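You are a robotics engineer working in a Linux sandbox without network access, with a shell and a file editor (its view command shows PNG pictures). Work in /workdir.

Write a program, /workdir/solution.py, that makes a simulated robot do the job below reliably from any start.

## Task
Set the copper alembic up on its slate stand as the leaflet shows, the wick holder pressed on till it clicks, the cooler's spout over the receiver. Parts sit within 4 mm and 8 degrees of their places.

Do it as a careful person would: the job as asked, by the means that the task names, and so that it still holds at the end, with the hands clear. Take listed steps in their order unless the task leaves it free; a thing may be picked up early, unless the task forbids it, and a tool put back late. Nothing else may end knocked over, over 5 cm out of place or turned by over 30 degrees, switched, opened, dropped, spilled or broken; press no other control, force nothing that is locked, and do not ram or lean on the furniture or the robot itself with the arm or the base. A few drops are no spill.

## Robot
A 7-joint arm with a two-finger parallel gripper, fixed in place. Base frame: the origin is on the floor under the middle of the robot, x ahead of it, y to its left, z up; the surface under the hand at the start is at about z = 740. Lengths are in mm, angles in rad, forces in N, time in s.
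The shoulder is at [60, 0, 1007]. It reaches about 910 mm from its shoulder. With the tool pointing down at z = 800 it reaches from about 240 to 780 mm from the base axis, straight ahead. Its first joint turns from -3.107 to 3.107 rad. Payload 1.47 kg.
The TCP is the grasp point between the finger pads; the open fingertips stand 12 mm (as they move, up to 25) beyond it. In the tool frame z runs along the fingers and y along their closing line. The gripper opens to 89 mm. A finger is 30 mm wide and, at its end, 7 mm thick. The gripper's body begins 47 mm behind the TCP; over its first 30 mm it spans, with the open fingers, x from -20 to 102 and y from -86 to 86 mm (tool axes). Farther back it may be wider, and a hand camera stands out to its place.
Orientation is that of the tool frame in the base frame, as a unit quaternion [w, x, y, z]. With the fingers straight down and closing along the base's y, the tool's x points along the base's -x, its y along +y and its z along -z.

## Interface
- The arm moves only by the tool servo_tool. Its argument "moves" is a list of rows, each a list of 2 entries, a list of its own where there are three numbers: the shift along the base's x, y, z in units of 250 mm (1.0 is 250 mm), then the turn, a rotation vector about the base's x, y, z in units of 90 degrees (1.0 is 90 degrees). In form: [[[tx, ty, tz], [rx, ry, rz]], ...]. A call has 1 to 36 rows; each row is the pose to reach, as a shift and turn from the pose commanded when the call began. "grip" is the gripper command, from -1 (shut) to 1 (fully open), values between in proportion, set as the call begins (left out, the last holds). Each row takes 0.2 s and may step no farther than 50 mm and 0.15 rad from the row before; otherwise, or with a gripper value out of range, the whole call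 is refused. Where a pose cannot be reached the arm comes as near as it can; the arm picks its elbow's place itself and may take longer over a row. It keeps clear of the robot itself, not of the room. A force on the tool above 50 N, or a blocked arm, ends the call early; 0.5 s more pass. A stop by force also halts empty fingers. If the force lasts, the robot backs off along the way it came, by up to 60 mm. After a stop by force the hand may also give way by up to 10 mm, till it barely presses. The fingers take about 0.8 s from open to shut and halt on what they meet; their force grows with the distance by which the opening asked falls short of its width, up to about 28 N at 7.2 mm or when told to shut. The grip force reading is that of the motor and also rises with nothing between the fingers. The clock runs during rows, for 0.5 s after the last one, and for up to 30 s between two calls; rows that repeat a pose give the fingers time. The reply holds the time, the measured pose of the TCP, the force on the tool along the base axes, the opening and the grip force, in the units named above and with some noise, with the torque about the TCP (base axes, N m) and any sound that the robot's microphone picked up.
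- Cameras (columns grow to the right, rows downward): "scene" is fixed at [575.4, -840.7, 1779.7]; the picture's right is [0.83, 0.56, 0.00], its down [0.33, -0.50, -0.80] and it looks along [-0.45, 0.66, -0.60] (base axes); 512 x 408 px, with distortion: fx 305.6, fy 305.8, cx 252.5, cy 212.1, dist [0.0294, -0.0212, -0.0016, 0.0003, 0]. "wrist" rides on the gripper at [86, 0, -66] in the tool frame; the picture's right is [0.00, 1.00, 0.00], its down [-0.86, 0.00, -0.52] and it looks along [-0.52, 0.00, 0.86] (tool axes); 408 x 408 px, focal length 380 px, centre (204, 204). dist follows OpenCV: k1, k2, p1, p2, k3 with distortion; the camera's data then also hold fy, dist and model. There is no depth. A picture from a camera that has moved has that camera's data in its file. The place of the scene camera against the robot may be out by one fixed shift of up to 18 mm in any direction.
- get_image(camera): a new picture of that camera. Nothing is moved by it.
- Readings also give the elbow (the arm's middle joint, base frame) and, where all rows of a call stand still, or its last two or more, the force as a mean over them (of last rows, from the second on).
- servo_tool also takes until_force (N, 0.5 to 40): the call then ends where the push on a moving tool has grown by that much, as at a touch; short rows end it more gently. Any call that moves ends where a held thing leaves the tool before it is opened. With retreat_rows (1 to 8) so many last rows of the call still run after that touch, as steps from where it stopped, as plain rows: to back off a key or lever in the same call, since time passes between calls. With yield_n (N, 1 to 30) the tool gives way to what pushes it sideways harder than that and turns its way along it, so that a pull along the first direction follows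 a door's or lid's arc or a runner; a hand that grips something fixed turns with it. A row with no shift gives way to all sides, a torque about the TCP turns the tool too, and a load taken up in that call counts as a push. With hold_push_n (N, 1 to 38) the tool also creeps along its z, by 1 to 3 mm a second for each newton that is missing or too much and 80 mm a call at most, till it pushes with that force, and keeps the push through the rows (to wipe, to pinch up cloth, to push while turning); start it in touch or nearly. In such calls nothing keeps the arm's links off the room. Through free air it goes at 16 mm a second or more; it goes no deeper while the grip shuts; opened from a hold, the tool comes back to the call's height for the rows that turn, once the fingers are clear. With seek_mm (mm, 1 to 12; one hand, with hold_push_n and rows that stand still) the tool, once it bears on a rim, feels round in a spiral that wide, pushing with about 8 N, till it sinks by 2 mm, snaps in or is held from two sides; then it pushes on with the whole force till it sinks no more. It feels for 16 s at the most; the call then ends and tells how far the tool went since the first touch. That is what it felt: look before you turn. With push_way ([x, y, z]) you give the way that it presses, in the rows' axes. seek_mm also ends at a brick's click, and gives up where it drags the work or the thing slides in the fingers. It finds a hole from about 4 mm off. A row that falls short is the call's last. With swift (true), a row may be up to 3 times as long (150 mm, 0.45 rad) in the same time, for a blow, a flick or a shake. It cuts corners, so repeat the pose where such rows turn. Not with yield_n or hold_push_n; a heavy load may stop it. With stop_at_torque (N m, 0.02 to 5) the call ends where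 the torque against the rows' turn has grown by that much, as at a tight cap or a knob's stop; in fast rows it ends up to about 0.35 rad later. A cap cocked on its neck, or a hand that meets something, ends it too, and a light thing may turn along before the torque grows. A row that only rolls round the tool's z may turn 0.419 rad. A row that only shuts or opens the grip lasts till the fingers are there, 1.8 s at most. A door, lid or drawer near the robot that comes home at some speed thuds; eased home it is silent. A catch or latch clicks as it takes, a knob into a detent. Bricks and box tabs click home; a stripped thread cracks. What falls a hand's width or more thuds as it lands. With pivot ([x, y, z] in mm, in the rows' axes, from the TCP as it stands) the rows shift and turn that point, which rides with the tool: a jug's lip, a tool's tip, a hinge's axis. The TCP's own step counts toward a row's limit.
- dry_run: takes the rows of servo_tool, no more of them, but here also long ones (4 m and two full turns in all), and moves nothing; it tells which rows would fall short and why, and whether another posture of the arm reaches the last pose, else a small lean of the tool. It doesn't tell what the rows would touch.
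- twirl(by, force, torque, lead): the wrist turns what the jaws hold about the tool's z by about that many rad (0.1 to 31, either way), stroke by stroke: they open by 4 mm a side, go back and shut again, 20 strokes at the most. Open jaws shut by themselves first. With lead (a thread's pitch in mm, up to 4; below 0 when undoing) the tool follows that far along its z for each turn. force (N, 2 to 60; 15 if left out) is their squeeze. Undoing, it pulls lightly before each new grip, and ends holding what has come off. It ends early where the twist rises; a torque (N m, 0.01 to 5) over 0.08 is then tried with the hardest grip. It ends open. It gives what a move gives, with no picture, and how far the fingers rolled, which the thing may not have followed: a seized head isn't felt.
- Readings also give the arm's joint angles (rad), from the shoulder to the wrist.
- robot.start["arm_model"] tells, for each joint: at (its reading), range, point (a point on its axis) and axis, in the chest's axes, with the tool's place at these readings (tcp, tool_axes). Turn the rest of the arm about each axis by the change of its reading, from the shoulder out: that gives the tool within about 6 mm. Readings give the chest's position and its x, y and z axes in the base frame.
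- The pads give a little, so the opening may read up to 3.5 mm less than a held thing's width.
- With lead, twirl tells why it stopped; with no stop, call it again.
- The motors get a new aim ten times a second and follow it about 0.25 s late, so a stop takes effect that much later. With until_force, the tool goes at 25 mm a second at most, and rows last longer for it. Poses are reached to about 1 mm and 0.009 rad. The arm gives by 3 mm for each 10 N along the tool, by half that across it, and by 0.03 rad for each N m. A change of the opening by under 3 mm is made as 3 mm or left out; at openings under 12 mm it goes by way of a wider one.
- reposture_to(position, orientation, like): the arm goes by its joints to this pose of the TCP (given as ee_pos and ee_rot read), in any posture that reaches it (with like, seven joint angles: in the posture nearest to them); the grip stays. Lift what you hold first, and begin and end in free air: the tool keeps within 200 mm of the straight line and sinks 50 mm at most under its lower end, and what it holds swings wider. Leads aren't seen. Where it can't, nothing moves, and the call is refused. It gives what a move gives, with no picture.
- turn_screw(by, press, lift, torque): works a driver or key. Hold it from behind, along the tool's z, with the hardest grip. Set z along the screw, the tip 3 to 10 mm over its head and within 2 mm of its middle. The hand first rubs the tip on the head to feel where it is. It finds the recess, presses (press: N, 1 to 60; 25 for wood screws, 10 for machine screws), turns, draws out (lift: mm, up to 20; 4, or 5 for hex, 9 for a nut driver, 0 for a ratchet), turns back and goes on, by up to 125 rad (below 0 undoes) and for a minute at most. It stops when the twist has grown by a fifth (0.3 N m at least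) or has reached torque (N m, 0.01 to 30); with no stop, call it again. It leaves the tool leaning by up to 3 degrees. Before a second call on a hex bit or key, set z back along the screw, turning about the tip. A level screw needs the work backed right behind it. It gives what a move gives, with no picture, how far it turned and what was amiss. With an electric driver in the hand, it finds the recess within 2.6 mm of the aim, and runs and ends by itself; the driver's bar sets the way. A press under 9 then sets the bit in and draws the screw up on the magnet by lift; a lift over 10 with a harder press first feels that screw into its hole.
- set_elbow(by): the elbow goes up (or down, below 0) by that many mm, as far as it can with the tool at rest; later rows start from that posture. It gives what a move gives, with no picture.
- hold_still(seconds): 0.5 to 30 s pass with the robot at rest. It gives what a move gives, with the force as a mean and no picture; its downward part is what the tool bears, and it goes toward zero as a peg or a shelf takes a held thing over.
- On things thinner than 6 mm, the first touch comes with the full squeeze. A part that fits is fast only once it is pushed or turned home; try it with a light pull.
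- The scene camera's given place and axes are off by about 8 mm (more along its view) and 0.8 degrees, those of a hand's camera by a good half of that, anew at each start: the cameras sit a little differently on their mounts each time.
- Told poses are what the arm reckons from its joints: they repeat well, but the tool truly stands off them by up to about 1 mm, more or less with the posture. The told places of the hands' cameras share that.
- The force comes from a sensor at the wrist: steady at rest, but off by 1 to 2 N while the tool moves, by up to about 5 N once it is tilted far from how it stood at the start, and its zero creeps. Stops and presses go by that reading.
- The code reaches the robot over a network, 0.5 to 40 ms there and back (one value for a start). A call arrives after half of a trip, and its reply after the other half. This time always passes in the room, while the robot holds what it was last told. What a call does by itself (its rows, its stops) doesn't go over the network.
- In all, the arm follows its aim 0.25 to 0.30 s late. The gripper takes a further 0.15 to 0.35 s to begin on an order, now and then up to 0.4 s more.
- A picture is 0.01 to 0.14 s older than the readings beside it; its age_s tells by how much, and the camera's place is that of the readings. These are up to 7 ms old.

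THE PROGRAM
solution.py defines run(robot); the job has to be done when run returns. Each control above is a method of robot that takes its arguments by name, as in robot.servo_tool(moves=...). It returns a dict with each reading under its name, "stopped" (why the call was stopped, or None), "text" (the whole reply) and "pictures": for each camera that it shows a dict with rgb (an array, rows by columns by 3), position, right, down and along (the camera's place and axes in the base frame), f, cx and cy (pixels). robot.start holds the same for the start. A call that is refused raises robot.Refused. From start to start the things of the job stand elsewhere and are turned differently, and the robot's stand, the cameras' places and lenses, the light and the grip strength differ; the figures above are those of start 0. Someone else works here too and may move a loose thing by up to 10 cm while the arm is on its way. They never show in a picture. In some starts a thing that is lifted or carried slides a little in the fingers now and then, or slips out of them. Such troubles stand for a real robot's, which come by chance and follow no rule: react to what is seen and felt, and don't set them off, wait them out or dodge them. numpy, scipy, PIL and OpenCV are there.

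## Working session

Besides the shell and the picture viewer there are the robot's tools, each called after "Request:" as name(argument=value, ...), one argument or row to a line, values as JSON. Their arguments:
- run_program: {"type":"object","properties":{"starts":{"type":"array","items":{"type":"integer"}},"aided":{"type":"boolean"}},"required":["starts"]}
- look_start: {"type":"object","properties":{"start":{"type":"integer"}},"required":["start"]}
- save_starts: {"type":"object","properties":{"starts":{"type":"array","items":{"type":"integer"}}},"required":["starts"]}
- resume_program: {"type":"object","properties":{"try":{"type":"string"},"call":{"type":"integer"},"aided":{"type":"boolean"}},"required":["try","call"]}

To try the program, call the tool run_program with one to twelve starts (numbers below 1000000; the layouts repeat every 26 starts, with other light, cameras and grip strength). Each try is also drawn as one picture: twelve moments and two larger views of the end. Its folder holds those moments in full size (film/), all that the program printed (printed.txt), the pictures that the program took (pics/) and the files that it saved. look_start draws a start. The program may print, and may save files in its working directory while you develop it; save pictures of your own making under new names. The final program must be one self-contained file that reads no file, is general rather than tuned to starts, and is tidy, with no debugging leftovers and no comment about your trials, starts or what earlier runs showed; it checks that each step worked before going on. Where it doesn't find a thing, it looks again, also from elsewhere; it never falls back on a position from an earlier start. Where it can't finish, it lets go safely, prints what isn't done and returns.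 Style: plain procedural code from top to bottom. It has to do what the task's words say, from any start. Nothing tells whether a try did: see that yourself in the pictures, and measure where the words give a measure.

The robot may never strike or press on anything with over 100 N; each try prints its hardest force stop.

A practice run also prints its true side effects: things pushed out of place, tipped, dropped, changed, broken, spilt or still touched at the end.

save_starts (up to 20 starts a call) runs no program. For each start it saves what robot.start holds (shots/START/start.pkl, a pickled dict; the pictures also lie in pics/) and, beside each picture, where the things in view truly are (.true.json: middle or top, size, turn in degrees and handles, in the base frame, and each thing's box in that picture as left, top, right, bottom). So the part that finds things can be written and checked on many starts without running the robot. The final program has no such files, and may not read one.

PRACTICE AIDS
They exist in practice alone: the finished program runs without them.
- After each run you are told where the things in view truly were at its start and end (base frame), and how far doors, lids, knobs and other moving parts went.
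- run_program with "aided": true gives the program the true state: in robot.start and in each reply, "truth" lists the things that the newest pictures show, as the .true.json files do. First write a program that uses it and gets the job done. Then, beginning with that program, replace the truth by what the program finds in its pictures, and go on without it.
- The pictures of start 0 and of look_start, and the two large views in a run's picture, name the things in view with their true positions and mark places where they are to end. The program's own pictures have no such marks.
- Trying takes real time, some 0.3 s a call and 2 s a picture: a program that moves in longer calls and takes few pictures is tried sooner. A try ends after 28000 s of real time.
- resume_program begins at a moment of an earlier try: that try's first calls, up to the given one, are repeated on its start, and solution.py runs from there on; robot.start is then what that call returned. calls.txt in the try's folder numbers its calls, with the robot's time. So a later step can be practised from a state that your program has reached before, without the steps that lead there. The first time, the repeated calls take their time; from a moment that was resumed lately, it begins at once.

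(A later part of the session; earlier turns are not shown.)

```bash
cd /workdir; cat src/30_see.py src/35_find.py
```

```text
# ---------------------------------------------------------------- pictures

def told_pose(picture):
    axes = np.c_[picture["right"], picture["down"], picture["along"]]
    return pose(picture["position"], Rotation.from_matrix(axes).as_rotvec())


def make_view(picture):
    """A wrist picture with its colour gradients and the pose that the tool had."""
    rgb = picture["rgb"].astype(np.float32) / 255
    tool = told_pose(picture) @ np.linalg.inv(job.mount)
    tool[:3, 3] = job.tool[:3, 3]
    mix = np.array([[0.33, 0.33, 0.33], [2.0, -2.0, 0], [0.75, 0.75, -1.5]], np.float32)
    channels = cv2.GaussianBlur(rgb @ mix.T, (0, 0), 0.7)
    level = cv2.GaussianBlur(channels[..., 0], (0, 0), 4)[..., None] + 0.08
    view = SimpleNamespace(rgb=rgb, f=picture["f"], middle=np.array([picture["cx"], picture["cy"]]) - 0.5,
                           across=cv2.Scharr(channels, -1, 1, 0) / (32 * level),
                           downward=cv2.Scharr(channels, -1, 0, 1) / (32 * level),
                           tool=tool, opening=job.opening)
    view.open = open_pixels(view)
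    return view


def camera_of(view):
    return view.tool @ job.mount @ job.mount_error


def project(view, points):
    """Pixel places and depths of points."""
    camera = camera_of(view)
    local = (points - camera[:3, 3]) @ camera[:3, :3]
    depth = np.maximum(local[..., 2], 1)
    return view.middle + view.f * local[..., :2] / depth[..., None], depth


def sample(image, pixels):
    flat = pixels.reshape(-1, 2).astype(np.float32)
    padded = np.resize(flat, (len(flat) // 512 + 1, 512, 2)) if len(flat) else np.zeros((1, 1, 2), np.float32)
    values = cv2.remap(image, padded, None, cv2.INTER_LINEAR)
    return values.reshape((-1,) + image.shape[2:])[:len(flat)].reshape(pixels.shape[:-1] + image.shape[2:])


def open_pixels(view):
    """1 where the picture shows the room, 0 on the fingers and along its border."""
    mask = np.zeros(view.rgb.shape[:2], np.uint8)
    mask[3:-3, 3:-3] = 1
    tip, half = fingertip(view.opening), view.opening / 2
    for side in (-1, 1):
        for thick, ahead, behind in ((8, 1, 14), (15, -11, 60)):
            corners = np.stack(combinations([-17, 17], side * np.array([half - 1.2, half + thick]),
                                            [tip + ahead, tip - behind]), 1)
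            pixels = project(view, carry(view.tool, corners))[0]
            cv2.fillConvexPoly(mask, cv2.convexHull(np.rint(pixels).astype(np.int32)), 0)
    return mask


def edge_strength(across, downward, nx, ny):
    """From 0 to 1, how clearly the colour gradients show an edge with the normal (nx, ny)."""
    crossing, lengthwise = across * nx + downward * ny, across * ny - downward * nx
    crossing, lengthwise = (np.sqrt(np.einsum("...c,...c->...", g, g)) for g in (crossing, lengthwise))
    strength = np.maximum(crossing - 0.7 * lengthwise, 0)
    return strength / (strength + 0.06)


def edge_evidence(thing, T, view, others, reach, most=260):
    """For the model's edge points in a view: the edge strength along each point's normal, in half
    pixels up to reach either way, and how many pixels a shift of each point moves its edge."""
    camera = camera_of(view)
    eye = camera[:3, 3]
    points, planes = visible_edges(thing, carry(np.linalg.inv(T), eye))
    every = np.linspace(0, len(points) - 1, min(most, len(points))).astype(int)
    points, planes = carry(T, points[every]), planes[every] @ T[:3, :3].T
    pixels, depth = project(view, points)
    keep = sample(view.open, pixels) > 0
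    for other, at in others:
        back = np.linalg.inv(at)
        keep[keep] = ~is_hidden(other, carry(back, points[keep] + 0.7 * planes[keep]), carry(back, eye))
    points, planes, pixels, depth = points[keep], planes[keep], pixels[keep], depth[keep]
    flat = planes @ camera[:3, :2]
    normals = unit(flat)
    probes = pixels[:, None] + np.arange(-2 * reach, 2 * reach + 1)[:, None] / 2 * normals[:, None]
    nx, ny = (normals[:, None, k, None].astype(np.float32) for k in (0, 1))
    strength = edge_strength(sample(view.across, probes), sample(view.downward, probes), nx, ny)
    gain = planes * (view.f / depth / np.linalg.norm(flat, axis=1))[:, None]
    return SimpleNamespace(points=points, gain=gain, strength=strength, pixels=pixels, normals=normals)


def rigid_gain(evidence, pivot):
    """Pixels by which each edge moves for a small shift and turn about the pivot."""
    return np.c_[evidence.gain, np.cross(evidence.points - pivot, evidence.gain)]


def nearest_peaks(strength, spread):
    """Offset in pixels and strength of the likeliest edge along each normal."""
    middle = strength.shape[1] // 2
    before, here, after = strength[:, :-2], strength[:, 1:-1], strength[:, 2:]
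    offsets = (np.arange(1, 2 * middle) - middle) / 2
    merit = here * ((here >= before) & (here > after)) * np.exp(-0.5 * (offsets / spread) ** 2)
    rows, best = np.arange(len(here)), merit.argmax(1)
    a, b, c = before[rows, best], here[rows, best], after[rows, best]
    return offsets[best] + np.clip((c - a) / (2 * np.maximum(2 * b - a - c, 1e-6)), -0.5, 0.5) / 2, merit[rows, best]


def best_guess(strength, gain, spread, start):
    """The step, within about spread of start, that lays the edges on the strongest gradients."""
    random = np.random.default_rng(0)
    middle = strength.shape[1] // 2
    rows = np.arange(len(strength))[:, None] * strength.shape[1]
    mean, covariance = start, np.diag(spread ** 2)
    for blur in (4.0, 3.0, 2.0, 1.5, 1.0, 0.7):
        soft = cv2.GaussianBlur(strength, (0, 0), sigmaX=blur, sigmaY=0.01)
        soft -= soft.mean(1, keepdims=True)
        soft[:, [0, -1]] = 0
        steps = random.multivariate_normal(mean, covariance, 300, method="eigh")
        steps[0] = mean
        columns = np.clip(2 * gain @ steps.T + middle + 0.5, 0, 2 * middle).astype(int)
        merit = soft.ravel()[rows + columns].mean(0) - 0.002 * (((steps - start) / spread) ** 2).sum(1)
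        elite = steps[np.argsort(-merit)[:25]]
        mean, covariance = elite[:8].mean(0), 1.2 * np.cov(elite.T) + np.diag((0.04 * spread) ** 2)
    return mean


def least_squares(strength, gain, spread, start, width):
    """The step that best lays the edges on their nearest peaks, held loosely to start."""
    offsets, merit = nearest_peaks(strength, width)
    step = np.zeros(len(spread))
    for _ in range(4):
        weights = merit / (1 + ((offsets - gain @ step) / (0.45 * width)) ** 2) ** 2 * 0.5
        step = np.linalg.solve(gain.T @ (gain * weights[:, None]) + np.diag(spread ** -2.0),
                               gain.T @ (weights * offsets) + start / spread ** 2)
    return step


def edge_support(strength):
    """How much stronger the gradient is on the model's edges than beside them."""
    middle = strength.shape[1] // 2
    if len(strength) < 15:
        return 0.0
    return float((strength[:, middle - 1:middle + 2].max(1) - 0.6 * strength.mean(1)).mean())


def fit(thing, T, views, spread, others=(), axes=None, about=None, rounds=(10, 6, -2, -1.5, -1.2)):
    """Fits a model's pose to the edges in the views. The pose may change by about spread (three
    shifts, three turns, along the given axes and about the given point of the model). A round is a search
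    so many pixels wide or, when negative, a fine adjustment. Returns the pose and its edge support."""
    about = thing.middle if about is None else about
    start, spread = T, np.maximum(np.array(spread, float), 1e-5)
    basis = np.kron(np.eye(2), np.eye(3) if axes is None else axes)
    for k, width in enumerate(rounds):
        pivot = carry(T, about)
        evidence = [edge_evidence(thing, T, view, others, max(width, 4), 140 if width > 0 else 320) for view in views]
        strength = np.concatenate([e.strength for e in evidence])
        if len(strength) < 15:
            return T, 0.0
        gain = np.concatenate([rigid_gain(e, pivot) for e in evidence]) @ basis
        if width > 0:
            step = best_guess(strength, gain, spread * (1 if k == 0 else 0.5), np.zeros(6))
        else:
            home = np.r_[carry(start, about) - pivot, turn_between(T, start)] @ basis
            step = least_squares(strength, gain, spread, home, -width)
        T = nudged(T, basis @ step, pivot)
    return T, edge_support(np.concatenate([edge_evidence(thing, T, view, others, 4).strength for view in views]))


def calibrate(sightings, rounds):
    """Fits the camera's seat on the hand together with the poses of things that stood still, each given as
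    (model, pose, views, spread). Returns their poses."""
    poses = [T for _, T, _, _ in sightings]
    spread = np.maximum(np.concatenate([[4, 4, 9, 0.008, 0.008, 0.008]] + [s[3] for s in sightings]), 1e-4)
    for k, width in enumerate(rounds):
        strength, gain, home = [], [], np.zeros(len(spread))
        for n, (thing, start, views, _) in enumerate(sightings):
            pivot, own = carry(poses[n], thing.middle), slice(6 * n + 6, 6 * n + 12)
            home[own] = np.r_[carry(start, thing.middle) - pivot, turn_between(poses[n], start)]
            for view in views:
                evidence = edge_evidence(thing, poses[n], view, (), max(width, 4), 150 if width > 0 else 500)
                camera = camera_of(view)
                rows = np.zeros((len(evidence.points), len(spread)))
                rows[:, :6] = -rigid_gain(evidence, camera[:3, 3]) @ np.kron(np.eye(2), camera[:3, :3])
                rows[:, own] = rigid_gain(evidence, pivot)
                strength.append(evidence.strength)
                gain.append(rows)
        strength, gain = np.concatenate(strength), np.concatenate(gain)
        if width > 0:
            step = best_guess(strength, gain, spread * 0.7 ** k, 0 * home)
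        else:
            home[:6] = -np.r_[job.mount_error[:3, 3], turn_between(np.eye(4), job.mount_error)]
            step = least_squares(strength, gain, spread, home, -width)
        job.mount_error = job.mount_error @ pose(step[:3], step[3:6])
        poses = [nudged(T, step[6 * n + 6:6 * n + 12], carry(T, sightings[n][0].middle)) for n, T in enumerate(poses)]
    return poses
# ---------------------------------------------------------------- finding things

def others_than(*names):
    """The things, as (model, pose), whose places are known."""
    return [(THINGS[name], T) for name, T in job.poses.items() if name not in names]


def hiders(name):
    """The known things that may stand between the camera and the named one."""
    return others_than(name, "board", "leaflet")


def soft_step(value, width):
    return np.clip(value / width, -1, 1)


def colour_maps(view):
    """For each of COLOURS, from -1 to 1, how much each pixel looks like it; the slate counts as grey."""
    rgb = cv2.GaussianBlur(view.rgb, (0, 0), 0.6)
    level = np.log(rgb / job.slate_colour + 0.12)
    red, yellow, light = level[..., 0] - level[..., 1], level[..., 1] - level[..., 2], level.mean(2)
    coppery = red - 0.45 * yellow
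    busy = cv2.GaussianBlur(np.sqrt((view.across ** 2 + view.downward ** 2).sum(2)), (0, 0), 2)
    busy = cv2.morphologyEx(busy - np.median(busy), cv2.MORPH_CLOSE, np.ones((13, 13), np.uint8))
    busy = cv2.morphologyEx(busy, cv2.MORPH_OPEN, np.ones((9, 9), np.uint8))
    glare = np.where(rgb[..., 1] > 0.92, 0, -1)
    maps = [np.maximum(glare, np.minimum(soft_step(coppery - 0.12, 0.06), soft_step(red - 0.27, 0.06))),
            np.maximum(glare, np.minimum(soft_step(0.2 - coppery, 0.06), soft_step(yellow - 0.5, 0.08))),
            soft_step(-yellow - 0.03, 0.17).clip(-0.4),
            soft_step(busy - 0.045, 0.03).clip(-0.5) / 2,
            np.minimum(soft_step(-0.4 - light, 0.15), soft_step(0.4 - red, 0.06)).clip(-0.4)]
    return (np.stack(maps, -1) * view.open[..., None]).astype(np.float16)


def edge_maps(view):
    """For eight directions of the edge normal: how much stronger such an edge is near each pixel than around it."""
    maps = []
    for turn in np.arange(8) * np.pi / 8:
        strength = edge_strength(view.across, view.downward, float(np.cos(turn)), float(np.sin(turn))) * view.open
        maps.append(cv2.GaussianBlur(strength, (0, 0), 1.3) - 0.7 * cv2.GaussianBlur(strength, (0, 0), 6))
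    return np.stack(maps, -1).astype(np.float16)


def fill_hull(mask, view, points):
    pixels, depth = project(view, points.reshape(-1, 3))
    if depth.min() > 20:
        cv2.fillConvexPoly(mask, cv2.convexHull(np.rint(pixels).astype(np.int32)), 1)


def blank_out(views, things):
    """Takes the pixels that the things explain out of the views' colour maps."""
    for view in views:
        covered, slate = np.zeros((2,) + view.open.shape, np.uint8)
        for thing, T in things:
            pixel, depth = project(view, carry(T, thing.middle))
            if np.abs(pixel - view.middle).max() > 260 + 1.5 * view.f * thing.size / depth or thing is BOARD:
                continue
            for shape in thing.pieces:
                if shape.kind == "slab":
                    corners = carry(T, np.stack(combinations(*zip(shape.low - 2, shape.high + 2)), 1))
                    fill_hull(slate if thing is STAND else covered, view, corners)
                    continue
                for row in range(0, len(shape.skin) - 1, 3):
                    fill_hull(covered, view, carry(T, shape.skin[row:row + 4]))
        view.colours[cv2.dilate(covered, np.ones((3, 3), np.uint8)) > 0] = 0
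        bluish = view.colours[..., COLOURS.index("bluish")]
        bluish[(slate > 0) & (bluish > 0) & (bluish < 0.95)] = 0


def looked_up(maps, view, points, channels):
    pixels = np.clip(project(view, points)[0] + 0.5, 0, len(maps) - 1).astype(int)
    return maps[pixels[..., 1], pixels[..., 0], channels].astype(np.float32)


def colour_match(thing, poses, views, every=1):
    """For each pose: the area over which the thing's colours are seen where it would show them, less the
    area where they are not, as a share of its usual area."""
    used = np.flatnonzero(thing.colours >= 0)[::every]
    colours = thing.colours[used]
    weights = thing.areas[used] * np.where(colours == thing.colour, 1, 2)
    dots = carry(poses, thing.dots[used])
    area, looks = np.zeros((2, len(poses)))
    for view in views:
        toward = unit(camera_of(view)[:3, 3] - carry(poses, thing.middle))
        facing = np.maximum(np.einsum("hi,hij->hj", toward, poses[:, :3, :3]) @ thing.normals[used].T, 0) * weights
        values = looked_up(view.colours, view, dots, colours)
        area += (facing * values).sum(1)
        looks += 0.3 + 0.7 * (values != 0).mean(1)
    return 4 * area / (looks * weights.sum())


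@functools.cache
def outline_table(name):
    """A round part's edge points and their normals, as seen from 31 angles off its axis."""
    thing = model(*(shape for shape in PARTS[name].pieces if shape.kind == "turned"))
    table = []
    for angle in np.linspace(0.02, np.pi - 0.02, 31):
        edges = np.hstack(visible_edges(thing, thing.middle + 330 * np.array([np.sin(angle), 0, np.cos(angle)])))
        table.append(edges[np.linspace(0, len(edges) - 1, 70).astype(int)])
    return np.array(table)


def edge_match(name, poses, views):
    """For each pose: how well a round part's edges lie on edges of the views."""
    total = np.zeros(len(poses))
    for view in views:
        camera = camera_of(view)
        toward = np.einsum("hi,hij->hj", unit(camera[:3, 3] - carry(poses, PARTS[name].middle)), poses[:, :3, :3])
        edges = outline_table(name)[np.rint(np.arccos(toward[:, 2]) * 30 / np.pi).astype(int)]
        facing = poses @ pose(turn=np.arctan2(toward[:, 1], toward[:, 0])[:, None] * UP)
        normals = edges[..., 3:] @ (np.swapaxes(facing[:, :3, :3], 1, 2) @ camera[:3, :2])
        ways = np.rint(np.arctan2(normals[..., 1], normals[..., 0]) * 8 / np.pi).astype(int) % 8
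        total += looked_up(view.edges, view, carry(facing, edges[..., :3]), ways).mean(1)
    return total / len(views)


def outline_contrast(thing, poses, views, margin):
    """For each pose: how much paler the pictures are just inside the top outline of a slab than just outside."""
    shape = thing.pieces[0]
    top = np.flatnonzero((shape.crease[:, 2] == shape.high[2]) & (shape.crease[:, 1] < 150))
    top = top[::len(top) // 28]
    outward = margin * unit(shape.crease_normal[top] * [1, 1, 0])
    inner, outer = carry(poses, shape.crease[top] - outward), carry(poses, shape.crease[top] + outward)
    total, count = np.zeros((2, len(poses)))
    for view in views:
        light = np.log(cv2.GaussianBlur(view.rgb, (0, 0), 1) + 0.03) @ np.array([1, -1, 1], np.float32)
        light = cv2.morphologyEx(light, cv2.MORPH_CLOSE, np.ones((5, 5), np.uint8))
        light[view.open == 0] = np.nan
        step = looked_up(light[..., None], view, inner, 0) - looked_up(light[..., None], view, outer, 0)
        total += np.nansum(step.clip(-0.25, 0.25), 1) / 0.25
        count += np.isfinite(step).sum(1)
    return total / (count + 6 * np.sqrt(len(views)))


def find_slab(thing, poses, views, shade):
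    """Of the poses and their neighbours, the one where a slab stands out most, darker (shade -1) or
    lighter (1) than what is round it; and how clearly it does, up to 1."""
    for margin in (14, 8, 4):
        contrast = shade * np.concatenate([outline_contrast(thing, some, views, margin)
                                           for some in np.array_split(poses, 1 + len(poses) // 5000)])
        best = poses[contrast.argmax()]
        x, y, turn = combinations(*[np.linspace(-margin, margin, 9)] * 3)
        poses = pose(best[:3, 3] + np.c_[x, y, 0 * x], turn[:, None] / thing.size * UP) @ shifted(best, -best[:3, 3])
    return best, contrast.max()


def ground_under(points):
    """Height of the table, the board, the slate or its rings under the points."""
    height = np.full(points.shape[:-1], job.table)
    for name in ("board", "stand"):
        local, shape = carry(np.linalg.inv(job.poses[name]), points)[..., :2], THINGS[name].pieces[0]
        height[((local > shape.low[:2]) & (local < shape.high[:2])).all(-1)] = job.poses[name][2, 3] + shape.high[2]
    on_slate = height > job.poses["stand"][2, 3] + 1
    for shape in STAND.pieces[1:4]:
        radius, (outer, top) = np.linalg.norm(local[on_slate] - shape.at[:2], axis=-1), shape.corners.max(0)
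        height[on_slate] += (top - SLATE) * ((radius > shape.corners[0, 0]) & (radius < outer))
    return height


def resting_poses(thing, guesses):
    """Poses on the ground from rows of: x and y of the middle, lift, and two components of the lean."""
    poses = pose(guesses[:, :3] * [1, 1, 0], np.c_[guesses[:, 3:], 0 * guesses[:, 0]]) @ pose(-thing.middle)
    dots = carry(poses, thing.dots[:260:3])
    return shifted(poses, ((ground_under(dots) - dots[..., 2]).max(1) + guesses[:, 2])[:, None] * UP)


def views_of(point, views, margin, most):
    """The nearest views that show the point well inside their open pixels, slanted ones first."""
    ranked = []
    for view in views:
        pixels, depth = project(view, point + margin * np.r_[np.eye(3), -np.eye(3)])
        share = sample(view.open, pixels).mean()
        steep = angle_between(camera_of(view)[:3, 3] - point, UP) < 0.3
        if share > 0.6 and depth.min() > 30:
            ranked.append((depth.mean() / share ** 2 * (1 + 0.4 * steep), len(ranked), view))
    return [view for _, _, view in sorted(ranked)[:most]]


def colour_spots(colour, views, centre, reach):
    """Places on the table, within reach of the centre, where the views agree on a patch of the colour."""
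    x, y = np.meshgrid(np.arange(-540, 541, 5.0), np.arange(-225, 341, 5.0))
    ground = carry(job.poses["board"], np.c_[x.ravel(), y.ravel(), 0 * x.ravel()])
    ground[:, 2] = ground_under(ground)
    votes, seen = np.zeros((2, 2, len(ground)))
    for view in views:
        maps = view.colours.astype(np.float32)
        found = cv2.medianBlur(maps[..., COLOURS.index(colour)].clip(0), 3)
        found = cv2.dilate(found, np.ones((11, 11), np.uint8)) if colour == "bluish" else found
        found = np.sqrt(cv2.GaussianBlur(found, (0, 0), 6))
        clear = cv2.GaussianBlur(np.abs(maps).max(2), (0, 0), 6)
        for k, height in enumerate((12, 28)):
            pixels = project(view, ground + height * UP)[0]
            votes[k] += sample(found, pixels)
            seen[k] += sample(clear, pixels)
    share = (votes / (seen + 1)).max(0).reshape(x.shape)
    share = cv2.GaussianBlur(share, (0, 0), 2) - cv2.GaussianBlur(share, (0, 0), 12)
    peaks = np.flatnonzero((share == ndimage.maximum_filter(share, 9)) & (share > 0.04))
    peaks = peaks[np.linalg.norm((ground[peaks] - centre)[:, :2], axis=1) < reach]
    peaks = peaks[distance_to(ground[peaks] + 20 * UP, others_than()) > 3]
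    return ground[peaks[np.argsort(-share.ravel()[peaks])][:8]]


def likely_poses(name, spot, views):
    """Up to four differently turned resting poses near the spot that match the views best."""
    thing = PARTS[name]
    leans = [(0, 0)] + [(lean, heading) for lean, count in ((26, 7), (58, 10), (90, 14), (118, 10))
                        for heading in np.arange(count) * 360 / count]
    leans = leaning(*np.radians(leans).T)[:, :2]
    i, x, y = combinations(np.arange(len(leans)), *[np.linspace(-1, 1, 5) * min(0.6 * thing.size, 20)] * 2)
    guesses = np.c_[spot[0] + x, spot[1] + y, 0 * x, leans[i]].reshape(len(leans), -1, 5)
    match = colour_match(thing, resting_poses(thing, guesses.reshape(-1, 5)), views, 3).reshape(len(leans), -1)
    if match.max() < 0.06:
        return []
    guesses, match = guesses[np.arange(len(leans)), match.argmax(1)], match.max(1)
    guesses, random = guesses[np.r_[0, 0, 1 + np.argsort(-match[1:])]], np.random.default_rng(0)
    for scale, kept in ((1.2, 30), (1.0, 24), (0.7, 14), (0.5, 10), (0.35, 8), (0.2, 8)):
        guesses = guesses[:kept]
        tries = guesses[:, None] + random.normal(size=(kept, 36, 5)) * [4.5, 4.5, 1, 0.15, 0.15] * scale
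        tries[:, 0], tries[:2, :, 3:] = guesses, 0
        poses = resting_poses(thing, tries.reshape(-1, 5))
        match = edge_match(name, poses, views) + 0.2 * colour_match(thing, poses, views, 3).clip(max=0.9)
        match = match.reshape(kept, -1) - 0.001 * tries[..., 2] ** 2 - (np.hypot(tries[..., 3], tries[..., 4]) > 2.4)
        order = np.r_[0, 1, 2 + np.argsort(-match[2:].max(1))]
        guesses, match = tries[order, match.argmax(1)[order]], match.max(1)[order]
    match[:2] *= 1.2
    chosen = []
    for T in resting_poses(thing, guesses[np.argsort(-match)][:(match > 0.7 * match.max()).sum()]):
        if all(angle_between(T[:3, 2], other[:3, 2]) > 0.15 for other in chosen):
            chosen.append(T)
    return chosen[:4]


def judge(name, T, views, spread, **options):
    """Fits a part's pose from T; returns it with its merit, which is about 1 where the part truly is."""
    thing = THINGS[name]
    T, support = fit(thing, T, views, spread, hiders(name), **options)
    return T, 2 * support + 0.25 * min(colour_match(thing, T[None], views)[0], 0.9)


def with_spout_found(T, views):
    """The cooler's pose turned about its axis to where the pictures show the spout."""
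    poses = T @ spins(120)
    return poses[colour_match(SPOUT, poses, views).argmax()]


def has_room(name, T):
    """Whether a part can be at the pose without reaching into a known thing."""
    return (distance_to(carry(T, PARTS[name].dots), others_than(name)) < -4).mean() < 0.04


def offer(name, T, views):
    """(merit, name, pose) for a loose part near the pose T; one that stands upright is the likelier."""
    upright = tilt_of(T) < 0.5
    lean = 0 if upright else 0.08
    spread = [2.5, 2.5, 2, lean, lean, 0.1 * (name == "cooler")]
    T, merit = judge(name, T, views, spread, axes=T[:3, :3], rounds=(7, -2, -1.5, -1.2))
    return merit + 0.05 * upright, name, T


def offers_at(spot, names, views):
    """(merit, name, pose) for those of the parts that may be at the spot."""
    views = views_of(spot + 20 * UP, views, 28, 4)
    offers = []
    for name in names if len(views) > 1 else ():
        for T in likely_poses(name, spot, views):
            offers.append(offer(name, with_spout_found(T, views) if name == "cooler" else T, views))
    return offers


def paint(views):
    """Works out the views' colour and edge maps, less what the known things explain."""
    for view in views:
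        view.colours, view.edges = colour_maps(view), edge_maps(view)
    blank_out(views, others_than())


def find_parts(names, views, centre, reach):
    """Searches the views for the named parts around a centre pose and notes the poses of those it finds."""
    for name in names:
        job.poses.pop(name, None)
    paint(views)
    tried, offers = [], []
    for enough in (0.85, 0.75, LIKELY):
        for colour, group in LOOKALIKES[:4 if enough > 0.8 else 5]:
            wanted = [name for name in group if name in names and name not in job.poses]
            for spot in colour_spots(colour, views, centre, reach) if wanted else ():
                new = [n for n in wanted if all(m != n or np.linalg.norm(spot - old) > 8 for m, old in tried)]
                tried += [(name, spot) for name in new]
                offers += offers_at(spot, new, views)
            for merit, name, T in sorted(offers, key=lambda offer: -offer[0]):
                if merit >= enough and name not in job.poses and has_room(name, T):
                    job.poses[name] = T
                    blank_out(views, [(PARTS[name], T)])
```

```bash
cd /workdir; cat src/40_arm.py src/45_move.py
```

```text
# ---------------------------------------------------------------- arm and hand geometry

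def arm_frames(q):
    """Tool pose, joint axes and joint points for each row of joint angles."""
    arm = job.arm
    R = np.tile(job.chest[:3, :3], (len(q), 1, 1))
    t = np.tile(job.chest[:3, 3], (len(q), 1))
    axes, points = np.zeros((2, len(q), 7, 3))
    for j in range(7):
        K = np.cross(np.eye(3), arm.axis[j])
        angle = (q[:, j] - arm.at[j])[:, None, None]
        axes[:, j], points[:, j] = R @ arm.axis[j], R @ arm.point[j] + t
        R = R @ (np.eye(3) + np.sin(angle) * K + (1 - np.cos(angle)) * (K @ K))
        t = points[:, j] - R @ arm.point[j]
    T = np.tile(np.eye(4), (len(q), 1, 1))
    T[:, :3, :3], T[:, :3, 3] = R @ arm.tool_axes.T, R @ arm.tcp + t
    return T, axes, points


def solve_arm(tools, near=None):
    """Joint angles for tool poses, elbow up or close to near, and whether each pose is reached."""
    goal, along = tools[:, :3, 3], tools[:, :3, 2]
    low, high = job.arm.range.T + [[0.1], [-0.1]]
    low[3] = STRAIGHT_ELBOW
    if near is None:
        wrist = goal - 200 * along - job.shoulder
        q = np.tile([0, 0.1, 0, 1.9, 0, 1.1, 0], (len(tools), 1))
        q[:, 0] = np.arctan2(wrist[:, 1], wrist[:, 0])
    else:
        q = np.broadcast_to(near, (len(tools), 7)).copy()
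    rounds = 24 if near is None else 10
    for k in range(rounds):
        T, axes, points = arm_frames(q)
        z = T[:, :3, 2]
        error = np.c_[(goal - T[:, :3, 3]) / 300, np.cross(z, along)]
        swing = axes - (axes * z[:, None]).sum(2, keepdims=True) * z[:, None]
        J = np.concatenate([np.cross(axes, T[:, None, :3, 3] - points) / 300, swing], 2)
        Jt = J.transpose(0, 2, 1)
        pull = -q * [0, 0, 0.4, 0, 0.1, 0, 0] * (near is None and k < rounds - 6)
        rest = error[..., None] - Jt @ pull[..., None]
        step = pull + (J @ np.linalg.solve(Jt @ J + 1e-3 * np.eye(6), rest))[..., 0]
        step *= np.minimum(1, 0.4 / (np.abs(step).max(1, keepdims=True) + 1e-9))
        q[:, :6] = np.clip(q + step, low, high)[:, :6]
    T = arm_frames(q)[0]
    x = tools[:, :3, 0]
    q[:, 6] += np.arctan2((x * T[:, :3, 1]).sum(1), (x * T[:, :3, 0]).sum(1))
    miss = np.linalg.norm(goal - T[:, :3, 3], axis=1) + 200 * angle_between(T[:, :3, 2], along)
    reached = (miss < 1.5) & (np.abs(q[:, 6]) < high[6] - 0.1)
    q[:, 6] = np.clip(q[:, 6], low[6], high[6])
    return q, reached


def fingertip(opening):
    """How far the fingertips stand beyond the TCP; the fingers swing on 55 mm links."""
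    return np.sqrt(55.0 ** 2 - (opening / 2 - 8.9) ** 2) - 30


def hand_balls(opening):
    """Balls (x, y, z, radius) in the tool frame that fill the fingers, and the rest of the hand."""
    tip, half = fingertip(opening), opening / 2
    fingers = [(x, half + 3.5, tip - back, 3.5) for x in (-12, -6, 0, 6, 12) for back in (3.5, 9, 16, 24, 32)]
    fingers += [(x, half + out, tip, 0) for x in (-15, 0, 15) for out in (0, 7)]
    fingers += [(x, half, tip - back, 0) for x in (-15, 15) for back in (7, 14, 22)]
    fingers += [(x, half + 7.5, tip - back, 7) for x in (-8, 0, 8) for back in (18, 28, 38)]
    links = [(half + 15, 52), (half + 24, 64), (min(half + 41, 75), 77), (min(half + 31, 60), 90), (half / 2 + 10, 64)]
    fingers += [(x, y, tip - back, 10) for x in (-6, 6) for y, back in links]
    fingers += [(x, -y, z, r) for x, y, z, r in fingers]
    body = [(x, y, -58, 11) for x in (-11, 11) for y in (-40, -20, 0, 20, 40)]
    body += [(0, y, z, r) for z, r, wide in ((-85, 30, 20), (-115, 36, 12)) for y in (-wide, wide)]
    body += [(0, 0, z, r) for z, r in ((-145, 42), (-180, 42), (-215, 46), (-248, 46))]
    body += [(x, y, z, 13) for x, z in ((40, -60), (50, -75), (52, -88), (36, -98)) for y in (-14, 14)]
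    body += [(-44, y, z, 11) for y in (-5, 5) for z in (-91, -108)]
    body += [(91, 0, -78, 20)]
    return np.array(fingers), np.array(body, float)


def distance_to(points, things, with_table=True):
    """Distance from each point to the table or the nearest thing; beyond 60 mm it may be told too small."""
    flat = points.reshape(-1, 3)
    nearest = flat[:, 2] - job.table if with_table else np.full(len(flat), 500.0)
    for thing, T in things:
        local = (flat - T[:3, 3]) @ T[:3, :3]
        rough = np.sqrt(((local - thing.middle) ** 2).sum(1)) - thing.size
        near = np.flatnonzero(rough < nearest)
        far = rough[near] > 100
        nearest[near[far]] = rough[near[far]]
        near = near[~far]
        for shape in thing.pieces if len(near) else ():
            nearest[near] = np.minimum(nearest[near], gap_to(shape, local[near]))
    return nearest.reshape(points.shape[:-1])


def hand_room(tools, opening, obstacles, with_table=True, roughly=False):
    """Smallest gap between the hand and the obstacles; the hand's body keeps a margin of its own.
    Roughly, only the fingers' edges and the outermost balls count."""
    fingers, body = hand_balls(opening)
    balls = np.r_[fingers, body + [0, 0, 0, job.margin]]
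    if roughly:
        edges = (balls[:, 3] == 0) & (balls[:, 2] > fingertip(opening) - 1)
        balls = balls[edges | (balls[:, 3] > 20) | (np.abs(balls[:, 0]) > 30) | (np.abs(balls[:, 1]) > opening / 2 + 30)]
    return (distance_to(carry(tools, balls[:, :3]), obstacles, with_table) - balls[:, 3]).min(-1)


def load_room(tools, obstacles):
    """Smallest gap between the hand, with what it holds, and the obstacles."""
    room = hand_room(tools, job.opening, obstacles)
    if job.held:
        room = np.minimum(room, distance_to(carry(tools @ job.in_hand, PARTS[job.held].dots[::2]), obstacles).min(1))
    return room


def arm_room(q, obstacles):
    """Smallest gap between the arm's links and the obstacles or the robot's mast, less a margin for the
    elbow's freedom."""
    _, axes, points = arm_frames(q)
    wrist, elbow = points[:, 4], points[:, 3]
    bend = wrist - 190 * axes[:, 4]
    links = [wrist, (2 * wrist + bend) / 3, (wrist + 2 * bend) / 3, bend, (bend + elbow) / 2, elbow,
             (elbow + job.shoulder) / 2, wrist + 30 * axes[:, 5], wrist - 30 * axes[:, 5]]
    links = np.stack(links, 1)
    to_mast = np.linalg.norm(links[..., :2] - MAST, axis=2) - [110, 105, 95, 85, 85, 85, 0, 0, 0]
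    return np.minimum(distance_to(links, obstacles) - 65, to_mast).min(1)


def clear_of_robot(tools):
    """Whether the hand keeps away from the robot's own column and mast."""
    points = carry(tools, [(0, 0, 0), (93, 0, -83), (0, 0, -120), (0, 0, -248)])[..., :2]
    to_column, to_mast = (np.linalg.norm(points - axis, axis=2).min(1) for axis in (job.shoulder[:2], MAST))
    return (to_column > 165) & (to_mast > 125)
# ---------------------------------------------------------------- moving

def take_readings(reply, aim=None):
    """Notes a reply's readings and the pose that the arm is now told to hold; raises Slipped if the part is gone."""
    w, x, y, z = reply["ee_rot"]
    job.tool = pose(reply["ee_pos"], Rotation.from_quat([x, y, z, w]).as_rotvec())
    job.aim = job.tool if aim is None or off_by(aim) > 12 else aim
    job.q = np.array(reply["joint angles"], float)
    job.opening = reply["opening"]
    job.force = np.array(reply["wrist_force"], float)
    heard = reply["text"].partition("heard:")[2].partition("\n")[0]
    job.clicked |= "snap" in heard or "click" in heard
    if job.held and (job.opening < job.grip_width - 6 or "left the tool" in reply["text"]):
        name, job.held = job.held, None
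        job.poses[name] = job.tool @ job.in_hand
        raise Slipped(f"the {name} slipped out of the fingers")
    return reply


def servo(poses, **options):
    """One call that leads the tool through the poses."""
    shifts = (poses[:, :3, 3] - job.aim[:3, 3]) / 250
    turns = turn_between(job.aim, poses) / (np.pi / 2)
    reply = job.robot.servo_tool(moves=[[s.tolist(), t.tolist()] for s, t in zip(shifts, turns)], **options)
    aim = poses[-1]
    if reply["stopped"]:
        corners = np.r_[job.aim[None], poses]
        line = np.concatenate([straight(a, b, 0.2) for a, b in zip(corners, corners[1:])])
        aim = line[np.linalg.norm(line[:, :3, 3] - reply["ee_pos"], axis=1).argmin()]
    return take_readings(reply, aim)


def straight(start, end, stride=40.0):
    """Poses along the straight way from start to end, one for each row."""
    shift, turn = end[:3, 3] - start[:3, 3], turn_between(start, end)
    count = int(np.clip(np.ceil(max(np.linalg.norm(shift) / stride, np.linalg.norm(turn) / 0.12)), 1, 34))
    share = np.arange(1, count + 1)[:, None] / count
    return pose(start[:3, 3] + share * shift, share * turn) @ shifted(start, -start[:3, 3])


def glide(goal, stride=40.0, **options):
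    return servo(straight(job.aim, goal, stride), **options)


def bear_down(force, by_way_of=(), **options):
    """Pushes straight down for a few seconds, with so much more force than the free hand reads; the tool
    meanwhile goes through the given poses and back."""
    push = float(np.clip(force + job.tare[2], 1, 38))
    rows = [*by_way_of] + [job.aim] * max(11 - len(by_way_of), 3)
    servo(np.stack(rows), hold_push_n=push, push_way=[0, 0, -1], **options)
    job.aim = shifted(job.tool, -GIVE * (job.force - job.tare))


def ease_off():
    """Takes the push off what the hand bears on. A stop at the least force leaves the arm slack where it stands;
    drawn back under load, it would drag the part sideways."""
    if job.force[2] > job.tare[2] + 3:
        glide(shifted(job.aim, -4 * UP), 0.5, until_force=0.5)
        job.aim = job.tool
    glide(shifted(job.aim, (job.tool[2, 3] - job.aim[2, 3]) * UP))


def off_by(goal):
    return np.linalg.norm(goal[:3, 3] - job.tool[:3, 3]) + 100 * np.linalg.norm(turn_between(job.tool, goal))


def set_opening(opening):
    return servo(job.aim[None], grip=float(np.clip(2 * opening / FULL_OPENING - 1, -1, 1)))


def joint_path(corners):
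    """Joint angles along straight joint moves through the corners, a row's length apart."""
    path = [corners[0][None]]
    for a, b in zip(corners, corners[1:]):
        T = arm_frames(np.linspace(a, b, 13))[0]
        shift = np.linalg.norm(np.diff(T[:, :3, 3], axis=0), axis=1).max()
        turn = np.linalg.norm(turn_between(T[:-1], T[1:]), axis=1).max()
        count = int(np.ceil(12 * max(shift / 36, turn / 0.125, 1e-3)))
        path.append(np.linspace(a, b, count + 1)[1:])
    return np.concatenate(path)


def clearance_of(path, obstacles):
    """How near hand, load and arm come to things along a path; close to its ends only coming nearer counts."""
    path = np.r_[path, (path[1:] + path[:-1]) / 2]
    tools = arm_frames(path)[0]
    room = np.minimum(load_room(tools, obstacles), arm_room(path, obstacles) + 20)
    counts = np.ones(len(path), bool)
    for end in (0, len(path) // 2):
        counts &= room < room[end] - 2 + 0.15 * np.linalg.norm(tools[:, :3, 3] - tools[end, :3, 3], axis=1)
    return room[counts].min(initial=25) if clear_of_robot(tools).sum() >= len(path) - 2 else 0


def route(goal_q):
    """Corners of the shortest roomy one of some joint paths that rise, cross over and come down; or None."""
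    obstacles = others_than()
    ends = np.stack([job.q, goal_q])
    tools = arm_frames(ends)[0]
    outward = unit((tools[:, :3, 3] - job.shoulder) * [1, 1, 0])
    routes = [list(ends)]
    for height in (0, 35, 70, 120, 180, 250, 330):
        rise = (tools[:, 2, 3].max() + height - tools[:, 2, 3])[:, None] * UP
        begun = solve_arm(shifted(tools, np.minimum(rise / 2, 70)), ends)[0]
        above = solve_arm(shifted(tools, rise), begun)[0]
        routes += [[job.q, *above, goal_q], [job.q, begun[0], *above, begun[1], goal_q]]
        for inward in (90, 200):
            drawn_in = solve_arm(shifted(tools, rise - inward * outward), begun)[0]
            routes += [[job.q, *drawn_in, goal_q], [job.q, begun[0], *drawn_in, begun[1], goal_q],
                       [job.q, above[0], *drawn_in, above[1], goal_q]]
    paths = [joint_path(corners) for corners in routes]
    places = [arm_frames(path)[0][:, :3, 3] for path in paths]
    lengths = [np.linalg.norm(np.diff(p, axis=0), axis=1).sum() + p[:, 2].max() + 20 * len(corners)
               for p, corners in zip(places, routes)]
    best, least = None, np.inf
    for i in np.argsort(lengths):
        clearance = clearance_of(paths[i], obstacles) if lengths[i] < least else 0
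        if clearance > 4 and lengths[i] + 6000 / clearance - 240 < least:
            best, least = routes[i], lengths[i] + 6000 / clearance - 240
            job.narrow = clearance
    if best and job.narrow < 12:
        note("narrow route", job.narrow)
    return best


def swing_to(goal, goal_q):
    """Moves by the joints to a pose, or along the same way by rows where that is refused."""
    x, y, z, w = Rotation.from_matrix(goal[:3, :3]).as_quat().tolist()
    try:
        reply = job.robot.reposture_to(position=goal[:3, 3].tolist(), orientation=[w, x, y, z], like=goal_q.tolist())
        take_readings(reply, None if reply["stopped"] else goal)
    except job.robot.Refused:
        poses = arm_frames(joint_path([job.q, goal_q])[1:])[0]
        poses[-1] = goal
        for rows in np.array_split(poses, 1 + len(poses) // 16):
            reply = servo(np.r_[straight(job.aim, rows[0]), rows[1:]][:36])
            if reply["stopped"] or off_by(rows[-1]) > 8:
                return False
    return not reply["stopped"] and off_by(goal) < 8


def travel(goal, goal_q):
    """Goes to a tool pose through free air; tells whether it got there."""
    for _ in range(2):
        corners = route(goal_q)
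        if corners is None:
            return False
        stops = [corners[0]]
        for corner in corners[1:]:
            change = np.abs(corner - stops[-1])
            if change.max() > 0.03:
                stops.extend(np.linspace(stops[-1], corner, 2 + int(change[:6].max() / 1.1))[1:])
        legs = [(arm_frames(q[None])[0][0], q) for q in stops[1:-1]] + [(goal, goal_q)]
        if all(swing_to(*leg) for leg in legs):
            return True
    return False
```

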